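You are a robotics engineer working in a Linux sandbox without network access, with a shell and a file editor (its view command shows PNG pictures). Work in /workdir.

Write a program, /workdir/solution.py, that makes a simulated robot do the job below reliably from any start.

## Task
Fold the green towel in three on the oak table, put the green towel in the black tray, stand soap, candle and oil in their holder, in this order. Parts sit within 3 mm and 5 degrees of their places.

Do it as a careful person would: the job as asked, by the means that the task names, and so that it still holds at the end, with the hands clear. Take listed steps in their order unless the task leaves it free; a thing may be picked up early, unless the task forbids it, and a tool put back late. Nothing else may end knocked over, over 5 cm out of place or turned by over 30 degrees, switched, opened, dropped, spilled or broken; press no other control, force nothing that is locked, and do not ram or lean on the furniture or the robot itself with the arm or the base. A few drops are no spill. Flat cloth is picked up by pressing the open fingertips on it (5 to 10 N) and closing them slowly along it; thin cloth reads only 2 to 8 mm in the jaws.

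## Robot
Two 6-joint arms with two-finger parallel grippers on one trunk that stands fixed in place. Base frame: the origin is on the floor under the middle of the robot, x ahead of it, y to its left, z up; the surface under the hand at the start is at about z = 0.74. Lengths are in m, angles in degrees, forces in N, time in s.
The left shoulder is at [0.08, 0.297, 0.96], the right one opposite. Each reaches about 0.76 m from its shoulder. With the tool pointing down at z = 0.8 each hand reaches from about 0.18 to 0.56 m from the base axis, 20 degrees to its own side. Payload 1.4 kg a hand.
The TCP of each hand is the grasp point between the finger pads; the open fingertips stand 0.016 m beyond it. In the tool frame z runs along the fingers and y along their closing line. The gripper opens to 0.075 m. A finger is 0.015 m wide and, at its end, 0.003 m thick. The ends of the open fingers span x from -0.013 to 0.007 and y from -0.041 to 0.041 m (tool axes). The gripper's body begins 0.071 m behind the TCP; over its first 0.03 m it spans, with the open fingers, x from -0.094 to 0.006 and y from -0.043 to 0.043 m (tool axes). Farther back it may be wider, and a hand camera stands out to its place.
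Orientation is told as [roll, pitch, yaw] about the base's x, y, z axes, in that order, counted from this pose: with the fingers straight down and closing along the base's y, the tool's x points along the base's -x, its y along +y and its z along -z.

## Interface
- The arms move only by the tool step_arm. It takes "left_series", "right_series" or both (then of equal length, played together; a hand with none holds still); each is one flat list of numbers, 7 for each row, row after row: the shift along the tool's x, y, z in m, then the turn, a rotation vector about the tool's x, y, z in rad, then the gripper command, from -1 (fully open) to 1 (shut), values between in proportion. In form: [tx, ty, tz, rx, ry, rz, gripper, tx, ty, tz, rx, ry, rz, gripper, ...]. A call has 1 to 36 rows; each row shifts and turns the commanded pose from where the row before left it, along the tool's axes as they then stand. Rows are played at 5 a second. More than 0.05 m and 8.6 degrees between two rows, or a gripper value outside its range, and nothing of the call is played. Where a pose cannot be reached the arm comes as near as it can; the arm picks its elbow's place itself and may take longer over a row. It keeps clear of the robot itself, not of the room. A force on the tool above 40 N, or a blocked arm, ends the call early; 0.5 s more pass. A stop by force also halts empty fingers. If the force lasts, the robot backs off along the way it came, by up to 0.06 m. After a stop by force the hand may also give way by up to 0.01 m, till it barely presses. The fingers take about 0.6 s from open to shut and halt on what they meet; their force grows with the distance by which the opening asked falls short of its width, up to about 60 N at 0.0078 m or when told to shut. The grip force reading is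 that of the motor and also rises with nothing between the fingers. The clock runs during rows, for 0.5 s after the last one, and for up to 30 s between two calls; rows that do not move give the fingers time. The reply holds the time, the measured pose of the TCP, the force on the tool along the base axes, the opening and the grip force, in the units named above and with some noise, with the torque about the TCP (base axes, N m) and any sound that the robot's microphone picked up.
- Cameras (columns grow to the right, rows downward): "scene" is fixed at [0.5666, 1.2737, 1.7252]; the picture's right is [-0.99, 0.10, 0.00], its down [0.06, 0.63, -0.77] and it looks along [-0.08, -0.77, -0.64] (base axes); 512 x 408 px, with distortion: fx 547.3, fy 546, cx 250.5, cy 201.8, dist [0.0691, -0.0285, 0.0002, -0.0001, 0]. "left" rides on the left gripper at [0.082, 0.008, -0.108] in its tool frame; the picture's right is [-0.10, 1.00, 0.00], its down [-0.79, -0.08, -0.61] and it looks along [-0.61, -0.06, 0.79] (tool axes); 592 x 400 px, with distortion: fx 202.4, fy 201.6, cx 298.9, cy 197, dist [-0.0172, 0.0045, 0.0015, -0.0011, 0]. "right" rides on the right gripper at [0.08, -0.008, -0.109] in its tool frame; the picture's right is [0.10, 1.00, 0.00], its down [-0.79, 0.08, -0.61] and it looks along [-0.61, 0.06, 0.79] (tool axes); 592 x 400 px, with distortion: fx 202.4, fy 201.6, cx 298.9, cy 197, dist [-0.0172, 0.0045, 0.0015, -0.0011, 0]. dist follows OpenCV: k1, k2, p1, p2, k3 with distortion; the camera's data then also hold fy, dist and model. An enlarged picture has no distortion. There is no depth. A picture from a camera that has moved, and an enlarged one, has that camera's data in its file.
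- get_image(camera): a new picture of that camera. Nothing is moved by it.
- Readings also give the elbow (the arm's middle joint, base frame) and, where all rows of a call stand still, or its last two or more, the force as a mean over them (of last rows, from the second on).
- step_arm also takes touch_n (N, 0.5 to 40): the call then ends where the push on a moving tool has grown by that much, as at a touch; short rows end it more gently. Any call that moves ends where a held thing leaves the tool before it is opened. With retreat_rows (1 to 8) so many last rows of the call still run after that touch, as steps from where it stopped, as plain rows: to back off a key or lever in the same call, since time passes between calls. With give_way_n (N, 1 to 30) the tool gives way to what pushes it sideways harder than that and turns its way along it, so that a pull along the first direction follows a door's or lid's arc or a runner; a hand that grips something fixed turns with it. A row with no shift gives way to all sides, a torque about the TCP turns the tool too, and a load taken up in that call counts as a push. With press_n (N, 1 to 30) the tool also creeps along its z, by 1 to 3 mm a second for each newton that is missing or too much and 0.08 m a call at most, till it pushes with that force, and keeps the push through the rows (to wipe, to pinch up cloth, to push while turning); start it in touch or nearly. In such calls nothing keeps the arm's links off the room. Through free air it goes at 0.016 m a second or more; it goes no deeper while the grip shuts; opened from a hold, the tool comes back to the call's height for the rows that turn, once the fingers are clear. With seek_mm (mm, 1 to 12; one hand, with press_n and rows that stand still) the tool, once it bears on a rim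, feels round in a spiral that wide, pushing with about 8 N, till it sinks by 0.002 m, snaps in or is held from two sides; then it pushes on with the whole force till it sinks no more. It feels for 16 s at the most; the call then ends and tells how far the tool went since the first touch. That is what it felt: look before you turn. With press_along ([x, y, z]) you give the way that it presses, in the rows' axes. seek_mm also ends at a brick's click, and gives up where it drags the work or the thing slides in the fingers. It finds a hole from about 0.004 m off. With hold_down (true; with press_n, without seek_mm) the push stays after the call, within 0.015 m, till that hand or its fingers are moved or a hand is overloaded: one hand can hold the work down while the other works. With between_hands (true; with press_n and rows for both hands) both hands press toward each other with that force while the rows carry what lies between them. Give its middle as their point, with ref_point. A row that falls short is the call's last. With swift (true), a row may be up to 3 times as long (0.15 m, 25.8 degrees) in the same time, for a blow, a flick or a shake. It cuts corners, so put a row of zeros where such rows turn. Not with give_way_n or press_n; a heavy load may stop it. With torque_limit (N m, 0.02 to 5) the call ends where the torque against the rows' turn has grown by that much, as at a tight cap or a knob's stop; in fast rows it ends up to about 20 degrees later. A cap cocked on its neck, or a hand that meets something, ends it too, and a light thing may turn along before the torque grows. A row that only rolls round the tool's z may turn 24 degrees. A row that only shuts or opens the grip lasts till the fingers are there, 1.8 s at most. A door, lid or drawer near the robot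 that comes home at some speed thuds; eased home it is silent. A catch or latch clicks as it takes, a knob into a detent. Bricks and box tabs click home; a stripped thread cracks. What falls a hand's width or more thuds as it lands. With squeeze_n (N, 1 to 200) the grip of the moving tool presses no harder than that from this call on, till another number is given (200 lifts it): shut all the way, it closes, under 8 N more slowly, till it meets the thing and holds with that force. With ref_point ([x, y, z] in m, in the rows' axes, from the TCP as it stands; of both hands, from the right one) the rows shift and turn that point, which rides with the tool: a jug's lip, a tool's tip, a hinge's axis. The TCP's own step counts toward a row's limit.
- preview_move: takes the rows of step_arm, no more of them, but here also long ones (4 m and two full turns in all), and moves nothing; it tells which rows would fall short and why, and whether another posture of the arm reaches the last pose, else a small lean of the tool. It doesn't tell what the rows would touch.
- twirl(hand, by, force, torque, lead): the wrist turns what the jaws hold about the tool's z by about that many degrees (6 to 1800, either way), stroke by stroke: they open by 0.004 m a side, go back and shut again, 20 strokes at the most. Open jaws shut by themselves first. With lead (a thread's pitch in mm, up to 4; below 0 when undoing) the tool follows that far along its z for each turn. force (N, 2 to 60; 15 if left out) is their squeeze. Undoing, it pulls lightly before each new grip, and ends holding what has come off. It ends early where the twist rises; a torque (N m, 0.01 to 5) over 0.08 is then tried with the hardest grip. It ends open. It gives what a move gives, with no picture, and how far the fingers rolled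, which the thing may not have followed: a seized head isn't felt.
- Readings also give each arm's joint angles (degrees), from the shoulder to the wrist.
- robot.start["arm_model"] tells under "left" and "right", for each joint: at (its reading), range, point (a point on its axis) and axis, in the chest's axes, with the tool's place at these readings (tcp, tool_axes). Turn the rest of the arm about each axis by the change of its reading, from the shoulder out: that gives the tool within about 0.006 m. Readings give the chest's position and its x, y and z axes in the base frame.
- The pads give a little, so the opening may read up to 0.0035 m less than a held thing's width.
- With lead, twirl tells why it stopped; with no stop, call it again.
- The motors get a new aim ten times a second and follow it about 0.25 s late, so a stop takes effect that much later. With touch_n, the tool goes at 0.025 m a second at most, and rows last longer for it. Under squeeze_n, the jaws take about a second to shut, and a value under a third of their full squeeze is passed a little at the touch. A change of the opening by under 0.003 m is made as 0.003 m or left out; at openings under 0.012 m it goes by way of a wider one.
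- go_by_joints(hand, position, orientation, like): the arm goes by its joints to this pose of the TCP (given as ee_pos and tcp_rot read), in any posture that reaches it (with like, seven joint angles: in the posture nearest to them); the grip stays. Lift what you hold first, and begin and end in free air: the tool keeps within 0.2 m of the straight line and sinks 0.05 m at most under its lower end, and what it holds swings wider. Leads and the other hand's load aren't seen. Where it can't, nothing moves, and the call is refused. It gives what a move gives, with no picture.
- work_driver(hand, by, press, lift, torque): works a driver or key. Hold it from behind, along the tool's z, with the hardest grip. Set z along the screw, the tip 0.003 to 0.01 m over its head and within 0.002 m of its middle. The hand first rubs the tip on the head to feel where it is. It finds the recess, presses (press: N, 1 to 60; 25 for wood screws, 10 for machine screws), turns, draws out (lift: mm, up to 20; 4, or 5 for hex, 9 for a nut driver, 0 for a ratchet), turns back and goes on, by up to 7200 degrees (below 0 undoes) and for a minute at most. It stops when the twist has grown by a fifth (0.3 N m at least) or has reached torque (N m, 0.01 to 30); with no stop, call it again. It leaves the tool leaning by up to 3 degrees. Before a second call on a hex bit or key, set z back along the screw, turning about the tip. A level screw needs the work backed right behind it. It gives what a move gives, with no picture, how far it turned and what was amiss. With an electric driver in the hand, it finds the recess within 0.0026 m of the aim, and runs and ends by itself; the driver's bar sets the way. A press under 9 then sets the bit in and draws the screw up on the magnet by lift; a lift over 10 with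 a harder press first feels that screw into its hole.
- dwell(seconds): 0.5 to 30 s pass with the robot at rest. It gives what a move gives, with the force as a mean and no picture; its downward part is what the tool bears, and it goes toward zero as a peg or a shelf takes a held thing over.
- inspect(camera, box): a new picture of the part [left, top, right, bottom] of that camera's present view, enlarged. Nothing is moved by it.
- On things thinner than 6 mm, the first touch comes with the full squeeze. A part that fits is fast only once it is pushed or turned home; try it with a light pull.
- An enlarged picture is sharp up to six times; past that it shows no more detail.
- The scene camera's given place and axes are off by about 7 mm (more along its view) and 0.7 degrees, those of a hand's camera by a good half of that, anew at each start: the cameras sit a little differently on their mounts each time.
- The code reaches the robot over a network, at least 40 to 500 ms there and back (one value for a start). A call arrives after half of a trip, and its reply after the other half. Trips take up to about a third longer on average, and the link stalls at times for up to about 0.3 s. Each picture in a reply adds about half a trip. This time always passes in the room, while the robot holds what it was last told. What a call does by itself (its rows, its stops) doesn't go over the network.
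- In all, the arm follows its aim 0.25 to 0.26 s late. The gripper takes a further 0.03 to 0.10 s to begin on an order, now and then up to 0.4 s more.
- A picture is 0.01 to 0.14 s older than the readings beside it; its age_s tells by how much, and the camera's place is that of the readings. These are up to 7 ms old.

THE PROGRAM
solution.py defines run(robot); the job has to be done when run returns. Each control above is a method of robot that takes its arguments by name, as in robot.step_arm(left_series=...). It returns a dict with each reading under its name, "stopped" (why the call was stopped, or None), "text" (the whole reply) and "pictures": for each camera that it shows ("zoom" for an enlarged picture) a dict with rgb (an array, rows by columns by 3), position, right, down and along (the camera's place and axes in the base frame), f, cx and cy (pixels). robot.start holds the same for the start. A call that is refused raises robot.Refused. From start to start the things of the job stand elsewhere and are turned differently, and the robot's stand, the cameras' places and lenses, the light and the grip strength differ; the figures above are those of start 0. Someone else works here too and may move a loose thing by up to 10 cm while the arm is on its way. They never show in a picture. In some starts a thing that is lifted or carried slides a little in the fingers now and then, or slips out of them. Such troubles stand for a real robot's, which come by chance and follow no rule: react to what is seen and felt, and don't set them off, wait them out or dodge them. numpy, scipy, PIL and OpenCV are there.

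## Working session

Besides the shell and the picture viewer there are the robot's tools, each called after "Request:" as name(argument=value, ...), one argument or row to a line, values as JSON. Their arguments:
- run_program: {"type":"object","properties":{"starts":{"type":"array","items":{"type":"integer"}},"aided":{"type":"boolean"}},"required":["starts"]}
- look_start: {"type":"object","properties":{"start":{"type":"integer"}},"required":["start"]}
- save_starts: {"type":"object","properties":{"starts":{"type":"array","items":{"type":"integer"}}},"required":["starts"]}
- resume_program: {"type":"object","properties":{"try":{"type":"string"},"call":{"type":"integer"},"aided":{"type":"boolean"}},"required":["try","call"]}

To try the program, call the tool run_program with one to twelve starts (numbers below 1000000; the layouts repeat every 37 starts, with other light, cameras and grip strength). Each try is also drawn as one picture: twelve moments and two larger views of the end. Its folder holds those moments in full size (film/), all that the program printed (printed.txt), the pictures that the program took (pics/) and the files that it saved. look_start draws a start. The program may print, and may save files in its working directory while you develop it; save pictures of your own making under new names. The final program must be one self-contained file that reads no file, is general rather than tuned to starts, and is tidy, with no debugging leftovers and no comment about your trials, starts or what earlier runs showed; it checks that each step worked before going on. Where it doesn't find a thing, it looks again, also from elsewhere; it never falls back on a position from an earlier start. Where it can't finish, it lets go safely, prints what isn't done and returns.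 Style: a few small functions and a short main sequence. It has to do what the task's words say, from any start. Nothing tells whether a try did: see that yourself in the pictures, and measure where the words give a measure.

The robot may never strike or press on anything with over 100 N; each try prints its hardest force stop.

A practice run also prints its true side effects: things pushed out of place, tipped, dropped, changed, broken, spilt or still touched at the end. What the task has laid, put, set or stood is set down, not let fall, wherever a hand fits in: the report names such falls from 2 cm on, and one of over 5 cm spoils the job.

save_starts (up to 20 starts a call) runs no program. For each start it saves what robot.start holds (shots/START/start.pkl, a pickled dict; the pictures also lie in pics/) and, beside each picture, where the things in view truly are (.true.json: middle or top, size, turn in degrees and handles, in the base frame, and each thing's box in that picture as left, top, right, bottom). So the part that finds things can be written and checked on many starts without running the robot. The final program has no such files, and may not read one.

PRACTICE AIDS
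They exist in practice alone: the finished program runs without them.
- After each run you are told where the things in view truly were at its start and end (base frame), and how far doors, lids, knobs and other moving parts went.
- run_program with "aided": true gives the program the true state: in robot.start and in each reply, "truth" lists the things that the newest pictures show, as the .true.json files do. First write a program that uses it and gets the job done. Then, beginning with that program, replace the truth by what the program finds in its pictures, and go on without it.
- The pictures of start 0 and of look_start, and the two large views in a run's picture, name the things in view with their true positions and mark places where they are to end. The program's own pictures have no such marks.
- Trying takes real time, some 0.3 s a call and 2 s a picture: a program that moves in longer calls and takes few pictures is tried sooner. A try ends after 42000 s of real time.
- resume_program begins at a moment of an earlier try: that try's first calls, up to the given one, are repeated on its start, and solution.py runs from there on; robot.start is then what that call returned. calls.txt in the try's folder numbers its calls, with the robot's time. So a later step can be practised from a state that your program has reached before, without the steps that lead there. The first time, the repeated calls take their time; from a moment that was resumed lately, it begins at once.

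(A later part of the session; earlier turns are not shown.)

```bash
cd /workdir && cat dev/p0_core.py dev/p1_arm.py; cat dev/pics.py
```

```text
"""Fold the towel in three, lay it in the tray, then stand soap, candle and oil in their holder."""
from collections import namedtuple
from contextlib import suppress
from functools import cached_property, lru_cache
from itertools import chain, permutations, product

import cv2
import numpy as np
from scipy import ndimage, optimize
from scipy.spatial import ConvexHull, distance
from scipy.spatial.transform import Rotation

TABLE = 0.74
TABLE_SIZE = (0.69, 1.18)
TRAY_SIZE = (0.359, 0.229)
UP = np.array([0.0, 0.0, 1.0])
DOWN = np.diag([-1.0, 1.0, -1.0])
rad = np.radians


class Failed(Exception):
    """A step did not work."""


# ---------------------------------------------------------------- geometry

def norm(v):
    return float(np.linalg.norm(v))


def unit(v):
    return np.asarray(v, float) / max(norm(v), 1e-12)


def heading(angle):
    return np.array([np.cos(angle), np.sin(angle), 0.0])


def azimuth(v):
    return float(np.arctan2(v[1], v[0]))


def wrap(angle, period=2 * np.pi):
    return (angle + period / 2) % period - period / 2


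def at(point, z):
    return np.array([point[0], point[1], z], float)


def turn(vector):
    return cv2.Rodrigues(np.array(vector, float))[0]


def turn_between(a, b):
    return Rotation.from_matrix(a[:3, :3].T @ b[:3, :3]).as_rotvec()


def pose(p, R=np.eye(3)):
    T = np.eye(4)
    T[:3, :3], T[:3, 3] = R, p
    return T


def motion(x):
    """The pose given by a shift and a rotation vector."""
    return pose(x[:3], turn(x[3:6]))


def upright(p, yaw):
    return pose(p, turn(yaw * UP))


def inverse(T):
    return pose(-T[:3, :3].T @ T[:3, 3], T[:3, :3].T)


def shifted(T, by):
    return pose(T[:3, 3] + by, T[:3, :3])


def blend(a, b, share):
    return pose(a[:3, 3] + share * (b[:3, 3] - a[:3, 3]), a[:3, :3] @ turn(share * turn_between(a, b)))


def apply(T, points):
    return np.asarray(points, float) @ T[:3, :3].T + T[:3, 3]


def tool(yaw, tilt=0.0, toward=None):
    """Tool axes: fingers down, turned by yaw, then leaning by tilt so that they point toward an azimuth."""
    toward = yaw if toward is None else toward
    return turn(tilt * heading(toward - np.pi / 2)) @ turn(yaw * UP) @ DOWN


def outside(T, size, points):
    """Signed distance in the plane from a rectangle to points; below zero inside it."""
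    d = np.abs(apply(inverse(T), points)[..., :2]) - np.array(size[:2]) / 2
    return np.linalg.norm(np.maximum(d, 0), axis=-1) + np.minimum(d.max(-1), 0)


def ring(radius, z, centre=(0, 0), count=32):
    a = np.linspace(0, 2 * np.pi, count, endpoint=False)
    return np.column_stack([centre[0] + radius * np.cos(a), centre[1] + radius * np.sin(a), np.full(count, z)])


def rectangle(size, z=0.0, centre=(0, 0)):
    return np.array([[centre[0] + a * size[0] / 2, centre[1] + b * size[1] / 2, z]
                     for a, b in ((1, 1), (-1, 1), (-1, -1), (1, -1))])


def along_loop(loop, step):
    """Points spread along a closed polygon, and its direction at each."""
    points, ways = [], []
    for a, b in zip(loop, np.roll(loop, -1, 0)):
        count = max(1, round(norm(b - a) / step))
        points += [a + (b - a) * (i + 0.5) / count for i in range(count)]
        ways += [unit(b - a)] * count
    return np.array(points), np.array(ways)


# ---------------------------------------------------------------- kinematics

UPPER_ARM, FOREARM, WRIST_DROP = 0.264, 0.25224, 0.074
WRIST = np.array([-0.044, 0.0, -0.1663])
FOREARM_KINK = rad(13.76)
JOINT_RANGE = rad([[-140, -60, 26, -88, -88, -118], [140, 118, 146, 88, 88, 118]])


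def joints_for(shoulder, T, offsets=0.0):
    """Joint angles for a tool pose, and the degrees left to the nearest limit (below zero: out of reach)."""
    w = apply(T, WRIST) - shoulder
    swing = azimuth(w)
    M = turn(-swing * UP) @ T[:3, :3]
    pitch = np.arctan2(-M[0, 2], -M[2, 2])
    r = np.hypot(w[0], w[1]) - 0.02 + WRIST_DROP * np.sin(pitch)
    h = w[2] + WRIST_DROP * np.cos(pitch)
    c = (r * r + h * h - UPPER_ARM ** 2 - FOREARM ** 2) / (2 * UPPER_ARM * FOREARM)
    bend = np.arccos(np.clip(c, -1, 1))
    lift = np.arctan2(r, h) - np.arctan2(FOREARM * np.sin(bend), UPPER_ARM + FOREARM * np.cos(bend))
    q = np.array([swing, lift, bend, wrap(np.pi + pitch - lift - bend - FOREARM_KINK),
                  np.arcsin(np.clip(M[1, 2], -1, 1)), np.arctan2(-M[1, 0], M[1, 1])])
    slack = np.degrees(min((q - offsets - JOINT_RANGE[0]).min(), (JOINT_RANGE[1] - q + offsets).min()))
    return q, slack - 100 * max(abs(c) - 1, 0)


def pose_for(shoulder, q):
    pitch = q[1] + q[2] + q[3] + FOREARM_KINK - np.pi
    r = 0.02 + UPPER_ARM * np.sin(q[1]) + FOREARM * np.sin(q[1] + q[2]) - WRIST_DROP * np.sin(pitch)
    h = UPPER_ARM * np.cos(q[1]) + FOREARM * np.cos(q[1] + q[2]) - WRIST_DROP * np.cos(pitch)
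    R = turn(q[0] * UP) @ turn([0, pitch, 0]) @ turn([q[4], 0, 0]) @ turn(q[5] * UP) @ DOWN
    return pose(shoulder + r * heading(q[0]) + h * UP - R @ WRIST, R)


# ---------------------------------------------------------------- pictures

WOOD = np.array([1.0, 0.72, 0.42])


def pose_of_picture(picture):
    axes = np.column_stack([picture[key] for key in ("right", "down", "along")])
    return pose(picture["position"], Rotation.from_matrix(axes).as_matrix())


class View:
    """A picture with its camera model and the colour classes of its pixels."""

    def __init__(self, picture, gains=1.0):
        self.rgb = (picture["rgb"] * (np.ones(3) * gains / 255)).astype(np.float32)
        self.size = np.array(self.rgb.shape[1::-1])
        self.stated = self.T = pose_of_picture(picture)
        self.f = np.array([picture["f"], picture.get("fy", picture["f"])], float)
        self.c = np.array([picture["cx"], picture["cy"]], float)
        self.dist = np.array(picture.get("dist", np.zeros(5)), float)
        self.hidden = np.zeros(self.rgb.shape[:2], bool)

    def pixels(self, points, T=None):
        local = apply(inverse(self.T if T is None else T), points)
        x, y = np.moveaxis(local[..., :2] / np.maximum(local[..., 2:], 1e-3), -1, 0)
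        k1, k2, p1, p2, k3 = self.dist
        r2 = np.minimum(x * x + y * y, 4.0)
        gain = 1 + r2 * (k1 + r2 * (k2 + r2 * k3))
        near = r2 < 4.0
        u = x * gain + near * (2 * p1 * x * y + p2 * (r2 + 2 * x * x))
        v = y * gain + near * (2 * p2 * x * y + p1 * (r2 + 2 * y * y))
        return np.stack([u, v], -1) * self.f + self.c

    def rays(self, pixels):
        plain = (np.asarray(pixels, float) - self.c) / self.f
        flat = cv2.undistortPoints(plain.reshape(-1, 1, 2), np.eye(3), self.dist).reshape(plain.shape)
        return np.concatenate([flat, np.ones_like(flat[..., :1])], -1) @ self.T[:3, :3].T

    def on_plane(self, pixels, z=TABLE):
        rays = self.rays(pixels)
        return self.T[:3, 3] + rays * (z - self.T[2, 3]) / np.minimum(rays[..., 2:], -1e-3)

    def shows(self, pixels, border=0):
        return np.all((pixels >= border) & (pixels <= self.size - 1 - border), axis=-1)

    def scale(self, point):
        """Pixels per metre at a point."""
        return self.f[0] / max(apply(inverse(self.T), point)[2], 0.02)

    def cover(self, points, border=0):
        """The pixels covered by the convex hull of some points, with a border so many pixels wide."""
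        image = np.zeros(self.size[::-1], np.uint8)
        loop = cv2.convexHull(np.clip(self.pixels(points), -1e4, 1e4).round().astype(np.int32))
        cv2.fillConvexPoly(image, loop, 1)
        cv2.polylines(image, [loop], True, 1, int(np.clip(2 * border, 1, 250)))
        return image > 0

    @cached_property
    def smooth(self):
        return cv2.split(cv2.GaussianBlur(self.rgb, (0, 0), 0.7))

    @cached_property
    def hsv(self):
        return cv2.split(cv2.cvtColor(cv2.merge(self.smooth), cv2.COLOR_RGB2HSV))

    def mask(self, colour):
        h, s, v = self.hsv
        return {"wood": lambda: (h > 26) & (h < 40) & (s > 0.49) & (s < 0.75) & (v > 0.3),
                "bare": lambda: (h > 22) & (h < 42) & (s > 0.46) & (v > 0.2),
                "black": lambda: (v < 0.2) | ((s < 0.4) & (v < 0.62) & ((h < 50) | (s < 0.15))),
                "towel": lambda: (h > 38) & (h < 170) & (np.log(cv2.merge(self.smooth) + 0.02) @ [-0.62, 1, -0.38] > 0.06),
                "hem": lambda: (h > 20) & (h < 70) & (s > 0.1) & (s < 0.46) & (v > 0.3),
                "soap": lambda: (h > 265) & (h < 358) & (s > 0.12) & (s < 0.55) & (v > 0.2),
                "candle": lambda: ((h < 21) | (h > 355)) & (s > 0.58) & (v > 0.25),
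                "oil": lambda: (h > 205) & (h < 262) & (s > 0.35) & (v > 0.12)}[colour]()

    def contrast(self, name):
        """An image in which the named thing is brighter than what lies round it; what is hidden is left out."""
        r, g, b = self.smooth
        image = {"table": lambda: r - b, "tray": lambda: b - r, "holder": lambda: b, "stone": lambda: b / (g + 0.1),
                 "soap": lambda: np.clip(3 * (b - g) / (r + g + b + 0.1), -0.15, 0.12),
                 "candle": lambda: np.clip((r - 1.5 * g) / (r + g + 0.1), -0.03, 0.2),
                 "oil": lambda: np.clip((b - 0.42 * r) / (r + b + 0.04) + np.maximum(0.5 - r / np.median(r), 0), -0.03, 0.35),
                 }[name]()
        return np.where(self.hidden, np.nan, image)


def sample(image, pixels):
    """Values of an image at pixels, zero outside of it."""
    pixels = np.clip(pixels, -1e4, 1e4).astype(np.float32)
    grid = pixels if pixels.ndim == 3 else pixels[None]
    values = cv2.remap(np.asarray(image, np.float32), grid, None, cv2.INTER_LINEAR)
    return values if pixels.ndim == 3 else values[0]


def plan_grid(T, half, step):
    """A square grid of points in the x-y plane of a pose; columns run along its x."""
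    line = np.arange(-round(half / step), round(half / step) + 1) * step
    x, y = np.meshgrid(line, line)
    return apply(T, np.stack([x, y, 0 * x], -1))


def white_balance(picture):
    """Gains that give the oak its usual colour in this camera."""
    view = View(picture)
    colours = sample(view.rgb, view.pixels(plan_grid(pose([0.53, -0.1, TABLE]), 0.25, 0.005))).reshape(-1, 3)
    oak = colours[(colours[:, 0] > 1.5 * colours[:, 2]) & (colours[:, 0] > 1.15 * colours[:, 1]) & (colours[:, 0] > 0.3)]
    return WOOD / np.median(oak / oak[:, :1], axis=0) if len(oak) > 50 else np.ones(3)


def blobs(mask, least):
    """Pixel lists of a mask's connected parts, the largest first."""
    count, labels, stats, _ = cv2.connectedComponentsWithStats(mask.astype(np.uint8))
    order = sorted(range(1, count), key=lambda i: -stats[i, cv2.CC_STAT_AREA])
    return [np.argwhere(labels == i)[:, ::-1].astype(float) for i in order if stats[i, cv2.CC_STAT_AREA] >= least]


def hull_middle(pixels):
    """Centre and area of the convex hull of some pixels."""
    m = cv2.moments(cv2.convexHull((pixels - pixels[0]).astype(np.float32)))
    return pixels[0] + np.array([m["m10"], m["m01"]]) / max(m["m00"], 1e-9), m["m00"]


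# ---------------------------------------------------------------- cameras and arms

TIP, WIDEST = 0.016, 0.075
CAMERA_PLACE = np.array([0.081, 0.0, -0.109])
DECK, POSTS = np.array([0.17, 0.44, 0.872]), np.array([[0.06, 0.3], [0.0, 0.0], [0.06, -0.3]])
ELBOW_ROOM = 0.012
USUAL_SAG = rad([0.3, 0.25, 0.6, 0.3])


class Camera:
    """Takes pictures and gives them their calibrated pose."""

    def __init__(self, robot, name, leeway):
        self.robot, self.name = robot, name
        self.leeway, self.errors = leeway, np.zeros(len(leeway))
        self.first = pose_of_picture(robot.start["pictures"][name])
        self.gains = white_balance(robot.start["pictures"][name])

    def look(self):
        return self.view_of(self.robot.get_image(camera=self.name)["pictures"][self.name])

    def zoom(self, view, points):
        """An enlarged picture of the part of the present view that holds some points."""
        pixels = np.clip(view.pixels(points), 0, view.size - 1)
        half = (view.size - 1) / 2 * np.clip((np.ptp(pixels, axis=0) / view.size).max(), 1 / 6, 1)
        middle = np.clip((pixels.min(0) + pixels.max(0)) / 2, half, view.size - 1 - half)
        reply = self.robot.inspect(camera=self.name, box=[int(v) for v in np.r_[middle - half, middle + half]])
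        return self.view_of(reply["pictures"]["zoom"], view)

    def view_of(self, picture, whole=None):
        view = View(picture, self.gains)
        view.source, view.lens = self, (whole or view).stated
        view.T = self.camera_pose(view)
        return view


class SceneCamera(Camera):
    def __init__(self, robot):
        super().__init__(robot, "scene", np.r_[0.007, 0.007, 0.012, rad([0.7, 0.7, 0.7, 1.5])])

    def camera_pose(self, view):
        return upright(0, self.errors[6]) @ self.first @ motion(self.errors) @ inverse(self.first) @ view.stated


def gravity_loads(q):
    """How hard gravity turns the four joints that carry the hand, each on a scale of about one."""
    pitch = q[1] + q[2] + q[3] + FOREARM_KINK - np.pi
    hand = -0.8 * np.sin(pitch) - 0.1 * np.cos(pitch)
    fore = np.sin(q[1] + q[2]) + 0.35 * hand
    return np.array([np.sin(q[1]) + 0.6 * fore, fore, hand, -np.sin(q[4]) * np.cos(pitch)])


def hand_parts(width):
    """The two fingers and the body of the gripper, as corners of convex shapes in the tool frame."""
    finger = np.array([[x, width / 2 + y, z] for z, xs, thick in (
        (TIP, (-0.011, 0.005), 0.003), (-0.04, (-0.025, 0.011), 0.017), (-0.064, (-0.03, 0.011), 0.021))
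        for x in xs for y in (0, thick)])
    return finger, finger * [1, -1, 1], np.array(list(product((-0.094, 0.01), (-0.043, 0.043), (-0.067, -0.1))))


CAMERA_BODY = np.array(list(product((0.064, 0.1), (-0.024, 0.024), (-0.095, -0.13))))
ENVELOPE = np.vstack([list(product(np.linspace(*xs, 4), np.linspace(-half, half, 5), zs)) for xs, half, zs in (
    ((-0.011, 0.005), 0.039, [TIP]), ((-0.018, 0.008), 0.046, [-0.012]), ((-0.088, 0.01), 0.062, [-0.047, -0.079]),
    ((0.065, 0.096), 0.008, [-0.112, -0.135]), ((-0.061, -0.027), 0.017, [-0.13, -0.16, -0.19]))])


@lru_cache(None)
def hand_faces(width):
    return [ConvexHull(part).equations for part in hand_parts(width) + (CAMERA_BODY,)]


def clearance(T, width, points):
    """How far a hand with this opening keeps from some points."""
    local = apply(inverse(T), points)
    return min((local @ faces[:, :3].T + faces[:, 3]).max(1).min(initial=1.0) for faces in hand_faces(round(width, 3)))


def lowest_point(T):
    return apply(T, np.vstack(hand_parts(WIDEST) + (CAMERA_BODY,)))[:, 2].min()


class Arm(Camera):
    """An arm with its hand camera. Its errors are those of the joints, their sag, the camera and the shoulder."""

    def __init__(self, robot, name):
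        super().__init__(robot, name, np.r_[rad([1.0] * 3 + [2.0] * 3), rad([0.3] * 4), [0.005] * 3, rad([0.4] * 3),
                                            [0.002] * 3, rad([0.4, 0.9, 0.3])])
        self.side = 1 if name == "left" else -1
        self.shoulder = np.array([0.06, 0.3 * self.side, 0.96])
        self.opening, self.other, self.wall = WIDEST, None, pose([2.0, 0, 0])
        self.take(robot.start)
        self.mount = inverse(self.read) @ self.first

    def take(self, reply):
        axes = Rotation.from_euler("xyz", reply[self.name + "_tcp_rot"], degrees=True).as_matrix() @ DOWN
        self.read = pose(reply[self.name + "_ee_pos"], axes)
        self.width = reply[self.name + "_grip_width"]

    def slip(self, q):
        return self.errors[:6] + np.r_[0, (USUAL_SAG + self.errors[6:10]) * gravity_loads(q), 0]

    def stand(self):
        return pose(self.shoulder) @ motion(self.errors[16:]) @ pose(-self.shoulder)

    def to_true(self, read):
        q = joints_for(self.shoulder, read)[0]
        return self.stand() @ pose_for(self.shoulder, q + self.slip(q))

    def to_read(self, T):
        q = joints_for(self.shoulder, inverse(self.stand()) @ T)[0]
        return pose_for(self.shoulder, q - self.slip(q))

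    @property
    def T(self):
        return self.to_true(self.read)

    @property
    def tip(self):
        return apply(self.T, TIP * UP)

    def hand_pose(self, view):
        return self.to_true(view.lens @ inverse(self.mount))

    def camera_pose(self, view):
        on_mount = pose(CAMERA_PLACE) @ motion(self.errors[10:16]) @ pose(-CAMERA_PLACE) @ self.mount
        return self.hand_pose(view) @ on_mount @ inverse(view.lens) @ view.stated

    def view_of(self, picture, whole=None):
        view = super().view_of(picture, whole)
        view.hand = self.hand_pose(view)
        view.hidden = np.any([view.cover(apply(view.hand, part), view.f[0] / 60) for part in hand_parts(self.width)], 0)
        return view

    def slack(self, T):
        return joints_for(self.shoulder, T, self.errors[:6])[1]

    def within_range(self, read):
        """A pose as read, leant outward about the fingertips or else bent, as far as the joints' ranges ask."""
        tip, axis = pose(apply(read, TIP * UP)), heading(self.bearing(read[:3, 3]) - np.pi / 2)
        leant = (tip @ pose(0, turn(lean * axis)) @ inverse(tip) @ read for lean in rad(np.arange(0, 15, 0.5)))
        bent = pose_for(self.shoulder, np.clip(joints_for(self.shoulder, read)[0], *JOINT_RANGE))
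        return next((T for T in leant if joints_for(self.shoulder, T)[1] >= 0), bent)

    def bearing(self, point):
        return azimuth(point - self.shoulder)

    def nearer(self, point, reach):
        """The shift toward the shoulder that brings a point within some reach."""
        return min(reach - norm((point - self.shoulder)[:2]), 0) * heading(self.bearing(point))

    def balls(self, T):
        """Balls (x, y, z, radius) that enclose the arm in a pose."""
        q = joints_for(self.shoulder, T)[0]
        out = heading(q[0])
        elbow = self.shoulder + (0.02 + UPPER_ARM * np.sin(q[1])) * out + UPPER_ARM * np.cos(q[1]) * UP
        wrist = elbow + FOREARM * (np.sin(q[1] + q[2]) * out + np.cos(q[1] + q[2]) * UP)
        links = np.vstack([np.linspace(self.shoulder, elbow, 5), np.linspace(elbow, wrist, 6)[1:]])
        hand = apply(T, [WRIST, [-0.044, 0, -0.1], [-0.005, 0, -0.045], [0, 0, 0], [0.03, 0, -0.12], CAMERA_PLACE])
        motor = hand[0] + 0.06 * np.cross(unit(hand[0] - wrist), heading(q[0] + np.pi / 2))
        return np.column_stack([np.vstack([links, motor, hand]), [0.045] * 8 + [0.052, 0.055, 0.045, 0.045, 0.062, 0.042, 0.025, 0.025, 0.034]])

    def reaches(self, T, slack=8):
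        """Whether a pose lies well within the joints' ranges and keeps the hand off the wall and the robot's body."""
        if self.slack(T) < slack or apply(inverse(self.wall) @ T, ENVELOPE)[:, 0].max() > 0:
            return False
        hand = apply(self.to_read(T), ENVELOPE)
        return (np.abs(hand) > DECK).any(1).all() and distance.cdist(hand[:, :2], POSTS).min() > 0.07

    def off_wall(self, T):
        """A pose, drawn back till the whole arm is on this side of the wall."""
        balls = np.vstack([self.balls(T), np.pad(apply(T, ENVELOPE), ((0, 0), (0, 1)))])
        return shifted(T, -(apply(inverse(self.wall), balls[:, :3])[:, 0] + balls[:, 3]).max(initial=0) * self.wall[:3, 0])

    def allows(self, T, slack=8, room=ELBOW_ROOM):
        """Whether it reaches a pose clear of the other arm, as that stands now."""
        return self.reaches(T, slack) and gap_between({self: T, self.other: self.other.T}) > room

    def eased(self, T):
        """A pose, or else the nearest one farther out or farther to the arm's own side that it allows."""
        out, aside = heading(self.bearing(T[:3, 3])), np.array([0.0, self.side, 0.0])
        steps = sorted(product(np.arange(0, 0.11, 0.02), repeat=2), key=sum)
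        return next((U for U in (shifted(T, a * out + b * aside) for a, b in steps) if self.allows(U, 2)), T)

    def leaning(self, point, yaw=None, least=0, slack=8):
        """The pose with the fingertips at a point, leaning out or in no more than it must; None out of reach."""
        toward = self.bearing(point)
        for tilt in rad(np.r_[least:125:2, -2:-40:-2]):
            T = pose(point, tool(toward if yaw is None else yaw, tilt, toward)) @ pose(-TIP * UP)
            if self.slack(T) >= slack:
                return T
        return None

    def raised(self, T, height):
        """A pose lifted till the whole hand is above a height, leaning outward where the reach asks for it."""
        axis, least = heading(self.bearing(T[:3, 3]) - np.pi / 2), min(self.slack(T), 6)
        leant = [pose(T[:3, 3], turn(lean * axis) @ T[:3, :3]) for lean in rad(range(0, 60, 3))]
        lifted = (shifted(U, max(height - lowest_point(U), 0) * UP) for U in leant)
        return next((U for U in lifted if self.slack(U) >= least - 0.01), shifted(T, max(height - lowest_point(T), 0) * UP))

    def parked(self):
        return self.leaning(self.shoulder + 0.25 * heading(self.side * rad(100)) + 0.05 * UP, least=16)

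    def arc(self, T, start=None, count=12):
        """Poses on the way to a pose on which all joints turn evenly."""
        a, b = (joints_for(self.shoulder, end)[0] for end in (self.T if start is None else start, T))
        return [pose_for(self.shoulder, q) for q in np.linspace(a, b, count + 1)[1:]]


def gap_between(poses):
    """How far the two arms keep from each other in the given poses."""
    a, b = (arm.balls(arm.to_read(T)) for arm, T in poses.items())
    return float((np.linalg.norm(a[:, None, :3] - b[:, :3], axis=-1) - a[:, None, 3] - b[:, 3]).min())


# ---------------------------------------------------------------- motion

def play(rows, **options):
    """Play rows of (pose as read, opening) for one arm or both; returns why it stopped early, or None."""
    last = {arm: arm.read for arm in rows}
    for first in range(0, len(next(iter(rows.values()))), 36):
        series = {arm: [] for arm in rows}
        for arm in rows:
            for T, arm.opening in rows[arm][first:first + 36]:
                series[arm] += [*apply(inverse(last[arm]), T[:3, 3]), *turn_between(last[arm], T),
                                np.clip(1 - 2 * arm.opening / WIDEST, -1, 1)]
                last[arm] = T
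        try:
            reply = arm.robot.step_arm(**{a.name + "_series": [float(v) for v in series[a]] for a in rows}, **options)
        except arm.robot.Refused as refusal:
            raise Failed(f"a move was refused: {refusal}")
        for arm in rows:
            arm.take(reply)
        if reply["stopped"]:
            return reply["stopped"]
    return None


def rows_along(paths, step, rest):
    """Rows that take arms in step through lists of true poses, and then let them rest."""
    stations = {arm: [arm.read] + [arm.to_read(T) for T in path] for arm, path in paths.items()}
    lengths = np.max([[max(norm(b[:3, 3] - a[:3, 3]) / step, norm(turn_between(a, b)) / min(0.13, 5 * step), 1e-6)
                       for a, b in zip(poses, poses[1:])] for poses in stations.values()], axis=0)
    marks = np.r_[0, np.cumsum(lengths)]
    places = np.interp(np.linspace(0, marks[-1], int(marks[-1]) + 2)[1:], marks, np.arange(len(marks)))
    rows, last = {arm: [] for arm in paths}, {arm: arm.read for arm in paths}
    for place in np.r_[places, [places[-1]] * rest]:
        i = min(int(place), len(lengths) - 1)
        now = {arm: arm.within_range(arm.off_wall(blend(poses[i], poses[i + 1], place - i))) for arm, poses in stations.items()}
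        parts = 1 + int(max(max(norm((T - last[arm])[:3, 3]) / 0.049, norm(turn_between(T, last[arm])) / 0.148) for arm, T in now.items()))
        for arm, T in now.items():
            rows[arm] += [(blend(last[arm], T, (part + 1) / parts), arm.opening) for part in range(parts)]
        last = now
    return rows


def move(paths, step=0.04, rest=0):
    """Take one arm, or both in step, through lists of true poses, by rows no longer than step."""
    for _ in range(2):
        stopped = play(rows_along(paths, step, rest))
        if stopped:
            raise Failed("a move was stopped: " + stopped)
        paths = {arm: path[-1:] for arm, path in paths.items()}
        short = max(norm((arm.T - path[0])[:3, 3]) for arm, path in paths.items())
        if not 0.03 < short < 0.09:
            break
        log('OFF', round(short, 3)) #D
    if short > 0.03:
        raise Failed("a hand did not get where it was sent")


def settle(arm, T, within=0.001):
    """Go straight to a nearby pose, and make up for what the soft joints fall short by, unless something is in the way."""
    gaps = [np.inf]
    for _ in range(4):
        move({arm: [T]}, step=0.02, rest=1)
        gaps.append(norm((arm.T - T)[:3, 3]))
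        if not within < gaps[-1] < max(0.7 * gaps[-2], 0.003):
            return


def set_jaws(arms, opening, rows=4, **options):
    return play({arm: [(arm.read, value) for value in np.linspace(min(arm.width, WIDEST), opening, rows + 1)[1:]]
                 for arm in arms}, **options)


def press(arms, force, openings, wiggle=0.0):
    """Let hands sink straight down till they bear on something with a force, while the jaws take some openings."""
    rows = {arm: [(shifted(arm.read, wiggle * (i < 9) * heading(1.4 * i)) @ pose([0.0006 * (i % 2 == 0), 0, 0]), value)
                  for i, value in enumerate(openings)] for arm in arms}
    return play(rows, press_n=force, press_along=[float(v) for v in -unit(sum(arm.T[2, :3] for arm in arms))])
import sys,glob,os
from PIL import Image, ImageDraw
# usage: pics.py w cols run:start:from-to[:camera] ...
w,cols=int(sys.argv[1]),int(sys.argv[2]);fs=[]
for a in sys.argv[3:]:
    r,s,n,*c=a.split(':');lo,hi=(list(map(int,n.split('-')))*2)[:2] if '-' not in n else map(int,n.split('-'))
    fs+=[f for f in sorted(glob.glob('/workdir/runs/%s_start%s/pics/*.png'%(r.zfill(3),s)),key=lambda f:int(os.path.basename(f).split('_')[0])) if lo<=int(os.path.basename(f).split('_')[0])<=hi and (not c or c[0] in f)]
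h=int(w*0.75);W=Image.new('RGB',(w*min(cols,len(fs)),h*-(-len(fs)//cols)))
for k,f in enumerate(fs):
    im=Image.open(f).convert('RGB');s=min(w/im.width,h/im.height);im=im.resize((int(im.width*s),int(im.height*s)),Image.LANCZOS);ImageDraw.Draw(im).text((3,3),f.split('/')[3][4:].replace('start','s')+' '+os.path.basename(f)[:-4],fill=(255,255,0));W.paste(im,(w*(k%cols),h*(k//cols)))
W.save('/workdir/tmp/a.png');print(W.size)
```

```bash
cd /workdir && ls runs/076_start2052/ runs/076_start2052/film; ls runs/076_start2052/pics/*.png | xargs -n1 basename | sort -n | awk -F'[_.]' '{printf "%s%s ", $1, substr($2,1,1)}' | fold -w 200 | head -20; awk '{print $1, $2, substr($4,1,3)}' runs/076_start2052/calls.txt | sed -n '380,560p' | tr '\n' ';' | fold -w 200
```

```text
runs/076_start2052/:
calls.txt
film
film.png
pics
printed.txt
solution.py

runs/076_start2052/film:
00_0s.png
01_146s.png
02_418s.png
03_624s.png
04_791s.png
05_922s.png
06_1076s.png
07_1158s.png
08_1303s.png
09_1377s.png
10_1452s.png
11_1525s.png
000l 000r 000s 002s 003s 004z 005z 006z 007z 008z 009z 012l 015l 017l 020l 022l 025l 027l 030l 032l 035l 040r 042r 044r 047r 049r 052r 054r 057r 059r 062r 065s 066s 067z 068z 069z 070z 071z 072z 073s 
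075r 076s 077z 081l 082z 095l 096z 108s 110r 111s 112z 119s 121r 122s 123z 125r 132l 133s 134z 136l 157r 158s 159z 161r 179l 180r 181s 182z 186l 187r 188s 189z 207l 208r 209s 210z 228l 229r 230s 231z 
248l 249r 250s 251z 268l 269r 270s 271z 278l 279r 280s 281z 284l 285r 286s 287z 292l 293r 294s 295z 297s 298z 300r 306s 307z 312r 313s 314z 316s 317z 318z 319z 320z 321z 323l 324z 329l 332l 333l 334z 
343l 344z 346s 347z 348z 349z 350z 352l 353z 356s 357z 358s 359z 361l 362l 363z 365s 366z 367z 368s 369z 371l 372l 373z 375s 376z 378l 379z 383l 386l 387l 388z 396l 397z 399s 400z 401z 402z 404l 405z 
409l 414s 415z 416z 417s 418z 420l 421l 422z 424s 425z 426z 427z 428z 429z 430z 431z 432z 433z 434z 435z 436z 438l 439z 441l 442z 444l 445z 447l 448z 451r 452z 455r 456z 458r 459z 461r 462z 464r 465z 
467r 468z 471s 472z 473z 474s 475z 477l 478l 479z 481s 482z 483z 484z 485z 486z 487z 488z 489z 490z 491z 492z 493z 495l 496z 498l 499z 501l 502z 504l 505z 508r 509z 511r 512z 514r 516z 518r 519z 521r 
522z 524r 525z 528s 529z 530z 531s 532z 534l 535l 536z 538s 539z 540z 541z 542z 543z 544z 545z 546z 547z 548z 549z 550z 552l 553z 555l 556z 558l 559z 561l 562z 565r 566z 568r 569z 571r 572z 575r 576z 
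578r 579z 581r 582z 585s 586z 587z 588s 589z 591l 592l 593z 595s 596z 597z 598z 599z 600z 601z 602z 603z 604z 605z 606z 607z 609l 610z 612l 613z 615l 616z 618l 619z 622r 623z 625r 626z 628r 629z 631r 
632z 635r 636z 638r 639z 642s 643z 644z 645s 646z 648l 649l 650z 652s 653z 654z 655z 656z 657z 658z 659z 660z 661z 662z 663z 664z 666l 667z 669l 670z 672l 673z 675l 676z 679r 680z 682r 683z 685r 686z 
688r 689z 691r 692z 695r 696z 699s 700z 701z 702s 703z 705l 706l 707z 709s 710z 711z 712z 713z 714z 715z 716z 717z 718z 719z 720z 721z 723l 724z 726l 727z 729l 730z 732l 733z 736r 737z 739r 740z 742r 
743z 745r 746z 748r 749z 751r 752z 756s 757z 758s 759z 761l 762l 763z 765s 766z 767z 768z 769z 770z 771z 772z 773z 774z 775z 776z 777z 779l 780z 782l 783z 785l 786z 788l 789z 792r 793z 795r 796z 798r 
799z 801r 802z 804r 805z 807r 808z 811s 812z 813z 814s 815z 817l 818l 819z 821s 822z 823z 824z 825z 826z 827z 828z 829z 830z 831z 832z 833z 835l 836z 838l 839z 841l 842z 844l 845z 848r 849z 851r 852z 
854r 855z 857r 858z 860r 861z 863r 864z 867s 868z 869z 870s 871z 873l 874l 875z 877s 878z 879z 880z 881z 882z 883z 884z 885z 886z 887z 888z 889z 891l 892z 894l 895z 897l 898z 900l 901z 904r 905z 907r 
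908z 910r 911z 913r 914z 916r 917z 919r 920z 923s 924z 925z 926s 927z 929l 930l 931z 933s 934z 935z 936z 937z 938z 939z 940z 941z 942z 943z 944z 945z 947l 948z 950l 951z 953l 954z 956l 957z 960r 961z 
963r 964z 966r 967z 969r 970z 972r 973z 975r 976z 979s 980z 981z 982s 983z 985l 986l 987z 989s 990z 991z 992z 993z 994z 995z 996z 997z 998z 999z 1000z 1001z 1003l 1004z 1006l 1007z 1009l 1010z 1012l 1
013z 1016r 1017z 1019r 1020z 1022r 1023z 1025r 1026z 1028r 1029z 1031r 1032z 380 716.4 get;381 716.7 ins;382 717.0 ins;383 717.4 get;384 717.8 ins;385 722.0 ste;386 722.2 get;387 722.6 get;388 722.9 ins;389 728.4 ste;390 728.6 get;391 729.6 ins;392 730.3 ins;393 731.3 ins;394 
731.9 ins;395 733.0 ins;396 733.6 ins;397 734.6 ins;398 735.6 ins;399 736.3 ins;400 737.3 ins;401 737.9 ins;402 739.0 ins;403 742.9 ste;404 743.1 get;405 744.2 ins;406 746.1 ste;407 746.4 get;408 747.
4 ins;409 749.5 ste;410 749.8 get;411 750.8 ins;412 753.6 ste;413 753.8 get;414 754.8 ins;415 759.6 ste;416 763.9 ste;417 764.1 get;418 765.2 ins;419 767.3 ste;420 767.5 get;421 768.5 ins;422 771.3 st
e;423 771.5 get;424 772.5 ins;425 775.3 ste;426 775.5 get;427 776.5 ins;428 778.8 ste;429 779.0 get;430 780.0 ins;431 782.8 ste;432 783.0 get;433 784.0 ins;434 785.9 ste;435 789.7 ste;436 789.9 get;43
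7 790.2 ins;438 790.5 ins;439 790.9 get;440 791.2 ins;441 795.5 ste;442 795.7 get;443 796.1 get;444 796.4 ins;445 801.9 ste;446 802.1 get;447 803.1 ins;448 803.7 ins;449 804.7 ins;450 805.4 ins;451 80
6.4 ins;452 807.0 ins;453 808.0 ins;454 809.0 ins;455 809.6 ins;456 810.6 ins;457 811.2 ins;458 812.2 ins;459 816.1 ste;460 816.4 get;461 817.4 ins;462 819.3 ste;463 819.5 get;464 820.5 ins;465 822.7 
ste;466 822.9 get;467 823.9 ins;468 826.7 ste;469 826.9 get;470 827.9 ins;471 832.6 ste;472 837.0 ste;473 837.2 get;474 838.2 ins;475 840.3 ste;476 840.6 get;477 841.6 ins;478 844.3 ste;479 844.5 get;
480 845.5 ins;481 848.5 ste;482 848.7 get;483 849.7 ins;484 851.8 ste;485 852.0 get;486 853.0 ins;487 855.8 ste;488 856.0 get;489 857.0 ins;490 858.9 ste;491 862.7 ste;492 862.9 get;493 863.2 ins;494 
863.6 ins;495 863.9 get;496 864.3 ins;497 868.5 ste;498 868.7 get;499 869.1 get;500 869.4 ins;501 874.9 ste;502 875.1 get;503 876.1 ins;504 876.8 ins;505 877.8 ins;506 878.4 ins;507 879.4 ins;508 880.
0 ins;509 881.0 ins;510 882.0 ins;511 882.6 ins;512 883.6 ins;513 884.2 ins;514 885.2 ins;515 889.5 ste;516 889.7 get;517 890.7 ins;518 892.7 ste;519 892.9 get;520 893.9 ins;521 896.1 ste;522 896.3 ge
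t;523 897.3 ins;524 900.0 ste;525 900.3 get;526 901.3 ins;527 906.0 ste;528 910.4 ste;529 910.6 get;530 911.6 ins;531 913.8 ste;532 914.0 get;533 915.0 ins;534 917.8 ste;535 918.0 get;536 919.0 ins;53
7 922.0 ste;538 922.2 get;539 923.2 ins;540 925.3 ste;541 925.5 get;542 926.5 ins;543 929.3 ste;544 929.5 get;545 930.5 ins;546 932.5 ste;547 936.4 ste;548 936.6 get;549 937.0 ins;550 937.3 ins;551 93
7.7 get;552 938.0 ins;553 942.3 ste;554 942.5 get;555 942.8 get;556 943.2 ins;557 948.7 ste;558 948.9 get;559 949.9 ins;560 950.6 ins;
```

```bash
cd /workdir && python dev/pics.py 400 5 76:2052:404-428 76:2052:438-445
```

```text
(2000, 1500)
```

View /workdir/tmp/a.png

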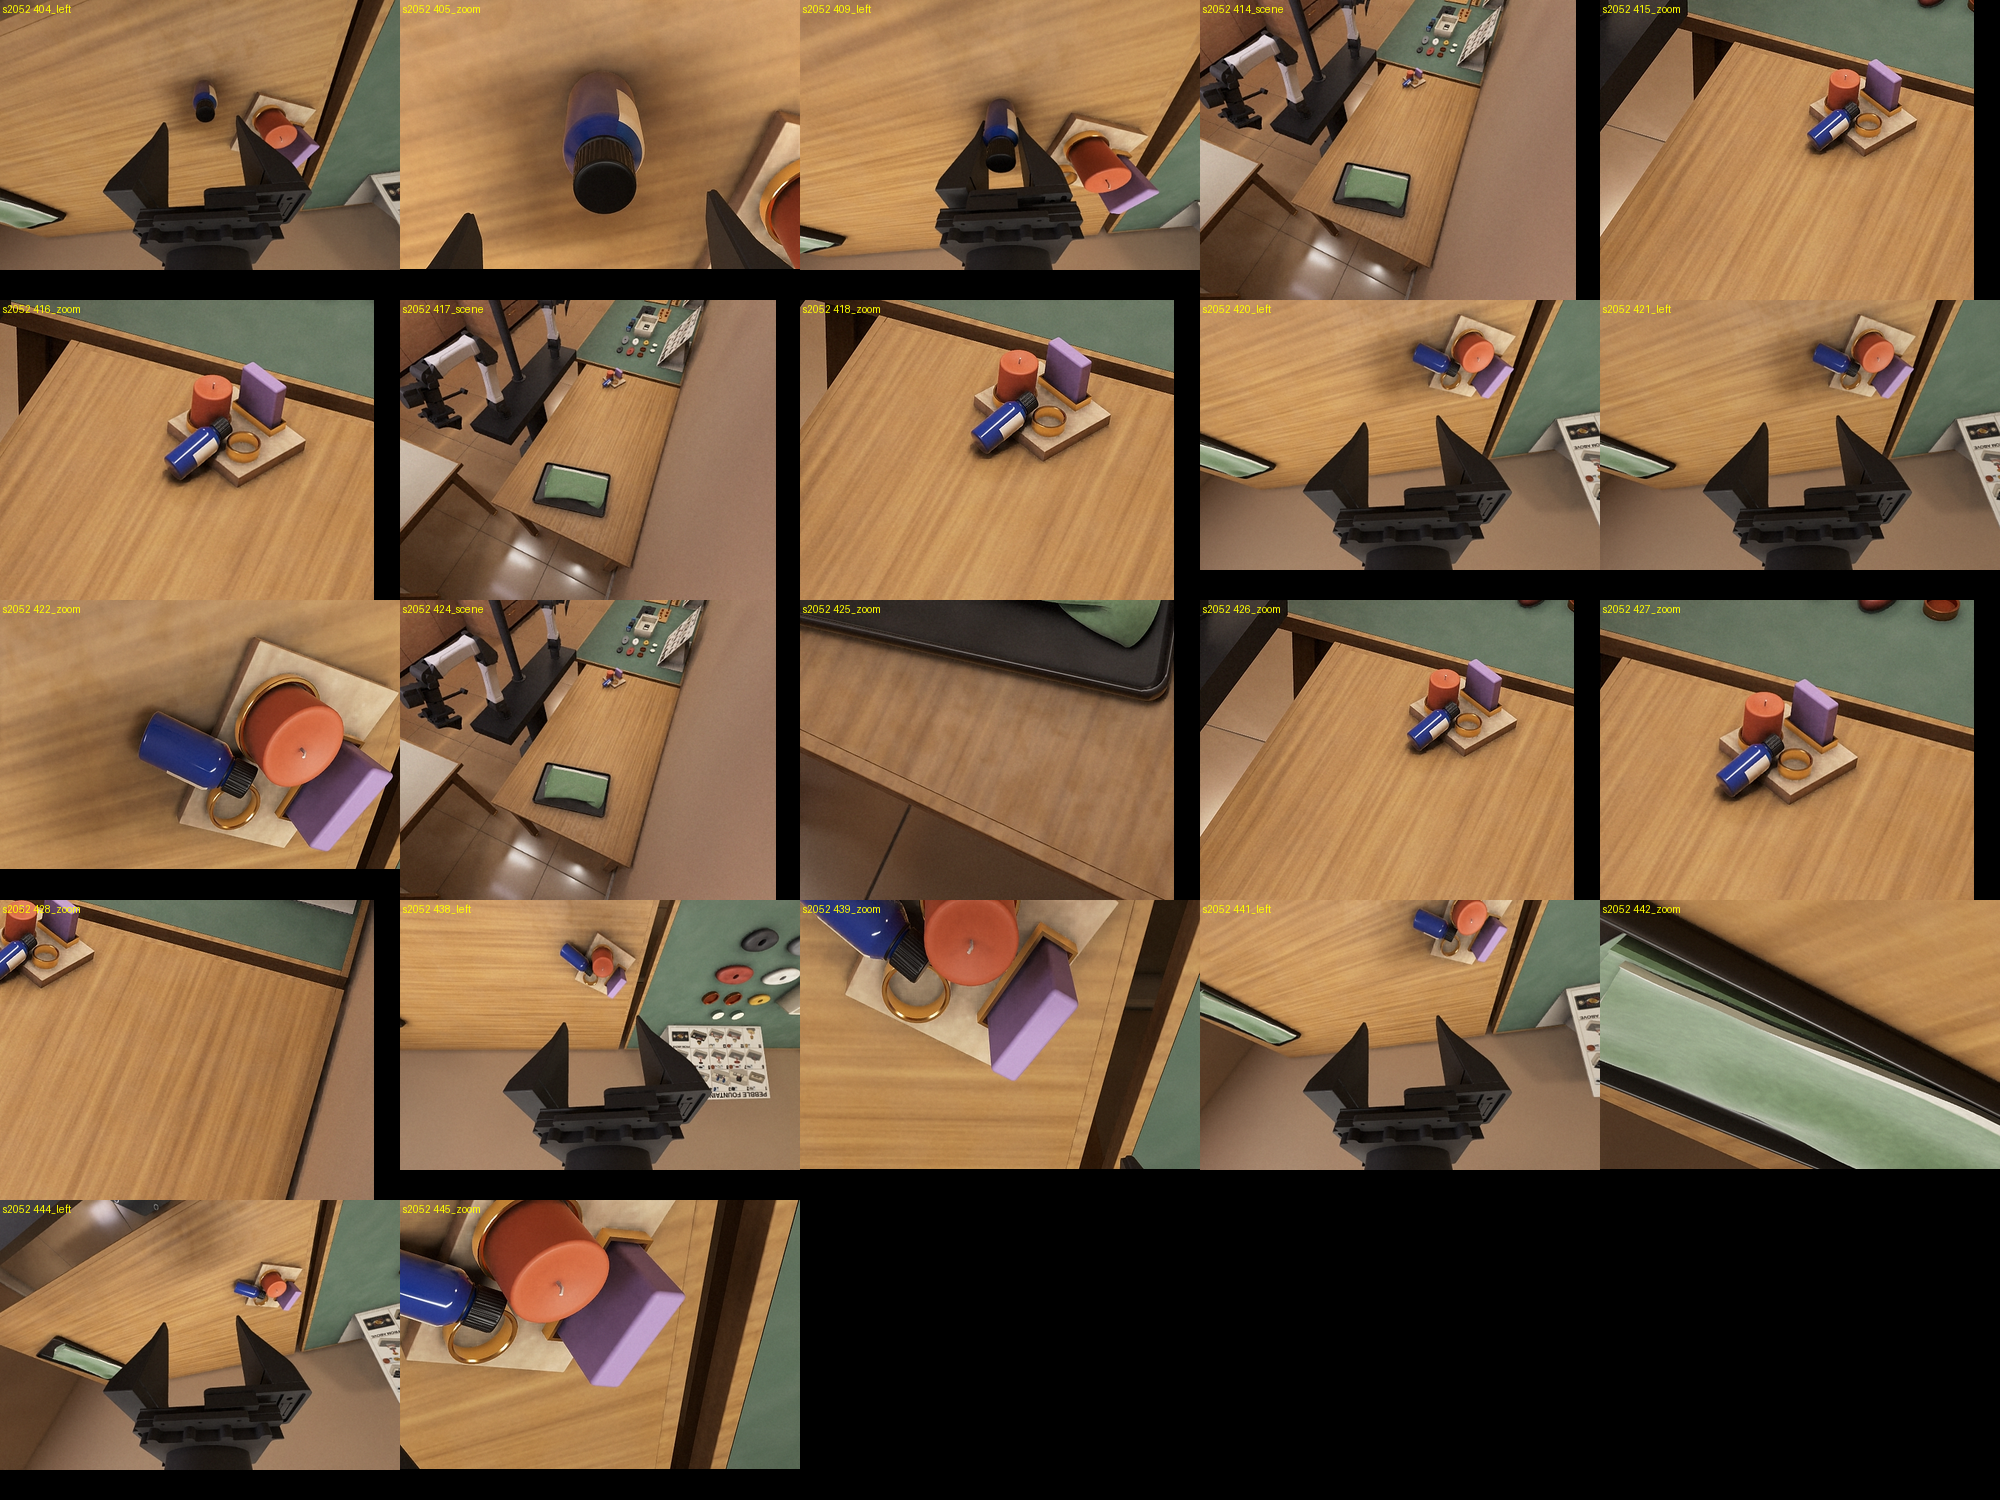

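```bash
cd /workdir && ls dev; cat dev/off.py dev/build.sh dev/final.sh dev/ed.py; cat dev/x25*; cat dev/x24*
```

```text
base.py
build.sh
calib_data.py
calib_fit.py
dbg.py
e1.py
ed.py
ends.py
exp.py
final.sh
grid.py
hangs.py
lay.py
lg.sh
msheet.py
off.py
p0_core.py
p1_arm.py
p2_things.py
p3_calib.py
p4_cell.py
p5_towel.py
p6_lane.py
p7_fold.py
p8_items.py
p9_main.py
pics.py
rows.py
sel.py
sheet.py
show.py
stats.py
stats2.py
t1.py
t10.py
t11.py
t12.py
t13.py
t14.py
t15.py
t16.py
t17.py
t18.py
t19.py
t2.py
t20.py
t21.py
t22.py
t23.py
t24.py
t25.py
t26.py
t27.py
t28.py
t29.py
t3.py
t30.py
t31.py
t32.py
t33.py
t34.py
t4.py
t40.py
t41.py
t42.py
t43.py
t44.py
t45.py
t46.py
t47.py
t48.py
t49.py
t5.py
t50.py
t51.py
t52.py
t53.py
t54.py
t55.py
t56.py
t57.py
t58.py
t59.py
t6.py
t60.py
t61.py
t62.py
t63.py
t64.py
t7.py
t8.py
t9.py
undef.py
x1.py
x10.py
x11.py
x12.py
x13.py
x14.py
x15.py
x16.py
x17.py
x18.py
x19.py
x2.py
x20.py
x21.py
x22.py
x23.py
x24.py
x25.py
x26.py
x3.py
x4.py
x5.py
x6.py
x7.py
x8.py
x9.py
# offline helpers
import glob
exec(''.join(open(f).read() for f in sorted(glob.glob('/workdir/dev/p[0-9]_*.py'))))
import pickle,json,time,sys
from PIL import Image
np.set_printoptions(precision=3,suppress=True,linewidth=220)
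NAMES={'table':'oak table','tray':'black tray','holder':'stone holder','soap':'guest soap','candle':'votive candle','oil':'bath oil','towel':'green towel'}
def load(d):
    out=[]
    with open(d+'/dump.pkl','rb') as f:
        while True:
            try: out.append(pickle.load(f))
            except EOFError: return out
class Fake:
    def __init__(s,start): s.start=start
def img(v): return np.ascontiguousarray((np.clip(v.rgb,0,1)*255).astype(np.uint8))
def sheet(ims,cols,w,path='/workdir/tmp/a.png'):
    h=max(int(im.shape[0]*w/im.shape[1]) for im in ims);W=Image.new('RGB',(w*min(cols,len(ims)),h*((len(ims)+cols-1)//cols)))
    for k,im in enumerate(ims): W.paste(Image.fromarray(im).resize((w,int(im.shape[0]*w/im.shape[1])),Image.LANCZOS),(w*(k%cols),h*(k//cols)))
    W.save(path)
def draw(im,v,pts,col=(0,255,255),closed=True):
    cv2.polylines(im,[(np.clip(v.pixels(pts),-1e4,1e4)*16).round().astype(np.int32)],closed,col,1,cv2.LINE_AA,4)
def true_things(truth):
    th=new_things();tr={t['name']:t for t in truth}
    for n,t in th.items():
        k=tr.get(NAMES[n]) or (tr.get('guest tray') if n=='tray' else None)
        if k: t.T=upright(at(k.get('centre',k.get('top')),TABLE),rad(k['yaw']+(90 if n in('table','tray') else 0)))
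    return th
def picture(f):
    p=json.load(open(f[:-4]+'.json'));p['rgb']=np.asarray(Image.open(f).convert('RGB'));return p
def fake_cell(st): return Cell(Fake(pickle.load(open(f'/workdir/shots/{st}/start.pkl','rb'))))
def run_cell(d,tag='cal'):
    s=pickle.load(open(f'{d}/state_{tag}.pkl','rb')); c=Cell(Fake(s['start']))
    for cam,e in zip((c.left,c.right,c.scene),s['errors']): cam.errors=e
    for k,T in s['things'].items(): c.things[k].T=T
    return c
#!/bin/bash
cd /workdir; cat dev/p[0-9]_*.py dev/dbg.py dev/$1.py > solution.py; python -m py_compile solution.py
python /workdir/dev/undef.py
#!/bin/bash
cd /workdir; cat dev/p[0-9]_*.py | grep -v ' #D$' > solution.py; python -m py_compile solution.py
python /workdir/dev/undef.py; python -m pyflakes solution.py 2>/dev/null; wc solution.py
import re
def sub(path, old, new, count=1):
    path='/workdir/dev/'+path+'.py'
    s=open(path).read(); assert old in s, (path, old[:60]); open(path,'w').write(s.replace(old,new,count))
def redef(path, name, new):
    path='/workdir/dev/'+path+'.py'
    s=open(path).read(); m=re.search(r'^def %s\(.*?\n(?=\n\n|\Z)'%name, s, re.S|re.M); assert m,name
    open(path,'w').write(s[:m.start()]+new.strip('\n')+'\n'+s[m.end():] if new else s[:m.start()]+s[m.end()+2:])
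def experiment(robot):
    cell = quick_cell(robot)
    plan = find_towel(cell)
    cell.lane, cell.heap = choose_lane(cell), plan.grid[::6, ::6][plan.mask[::6, ::6]] + 0.04 * UP
    while len(cell.seated) < 3 and persist(cell, do_item, 5): pass
    save_state(cell, 'filled'); persist(cell, put_back, 3)
    park(*cell.arms); cell.scene.look()
    log('RESULT', [true_in_holder(cell, cell.things[n]) for n in ITEMS])
def crumple(cell, rng):
    plan = find_towel(cell); pts = plan.grid[ndimage.binary_erosion(plan.mask, iterations=12)]
    for _ in range(50):
        p = pts[rng.integers(len(pts))]; arm = nearest_arm(cell, p); park(arm.other)
        T = pinch_pose(cell, arm, p + 0.01 * UP, rng.uniform(0, 3.14), 30)
        if T is not None: break
    travel({arm: arm.raised(T, CLEAR)}); pinch({arm: T}, 0.05)
    place = heap_place(cell, ring(0.1, 0)); d = rng.uniform(-0.06, 0.06, 2)
    carry({arm: [at(arm.tip, TABLE + 0.25), *(place + [[*(-d), 0.35], [*d, 0.05]])]}, {arm: arm.bearing(place) + rng.uniform(-1.5, 1.5)})
    let_go(arm); log('CRUMPLE')
def experiment(robot):
    cell = quick_cell(robot); rng = np.random.default_rng(abs(int(1e6 * cell.scene.first[0, 3])) + SEED)
    persist(cell, clear_lane, 10)
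    def step(cell, again):
        try: fold_towel(cell, 1 + i % 2)
        except Failed:
            log('TROUBLE', sys.exc_info()[1]); corners(cell, 'fail', [0.45, 0, 0.8], 0.5); put_down(cell); raise
    for i in range(TRIES):
        log('TRY', i); cell.extra['spoil'] = i == 0
        if persist(cell, step, 1):
            log('GOOD')
            if i < TRIES - 1: persist(cell, lambda cell, again: crumple(cell, rng), 2)
    park(*cell.arms)
SEED = 0
TRIES = 3
```

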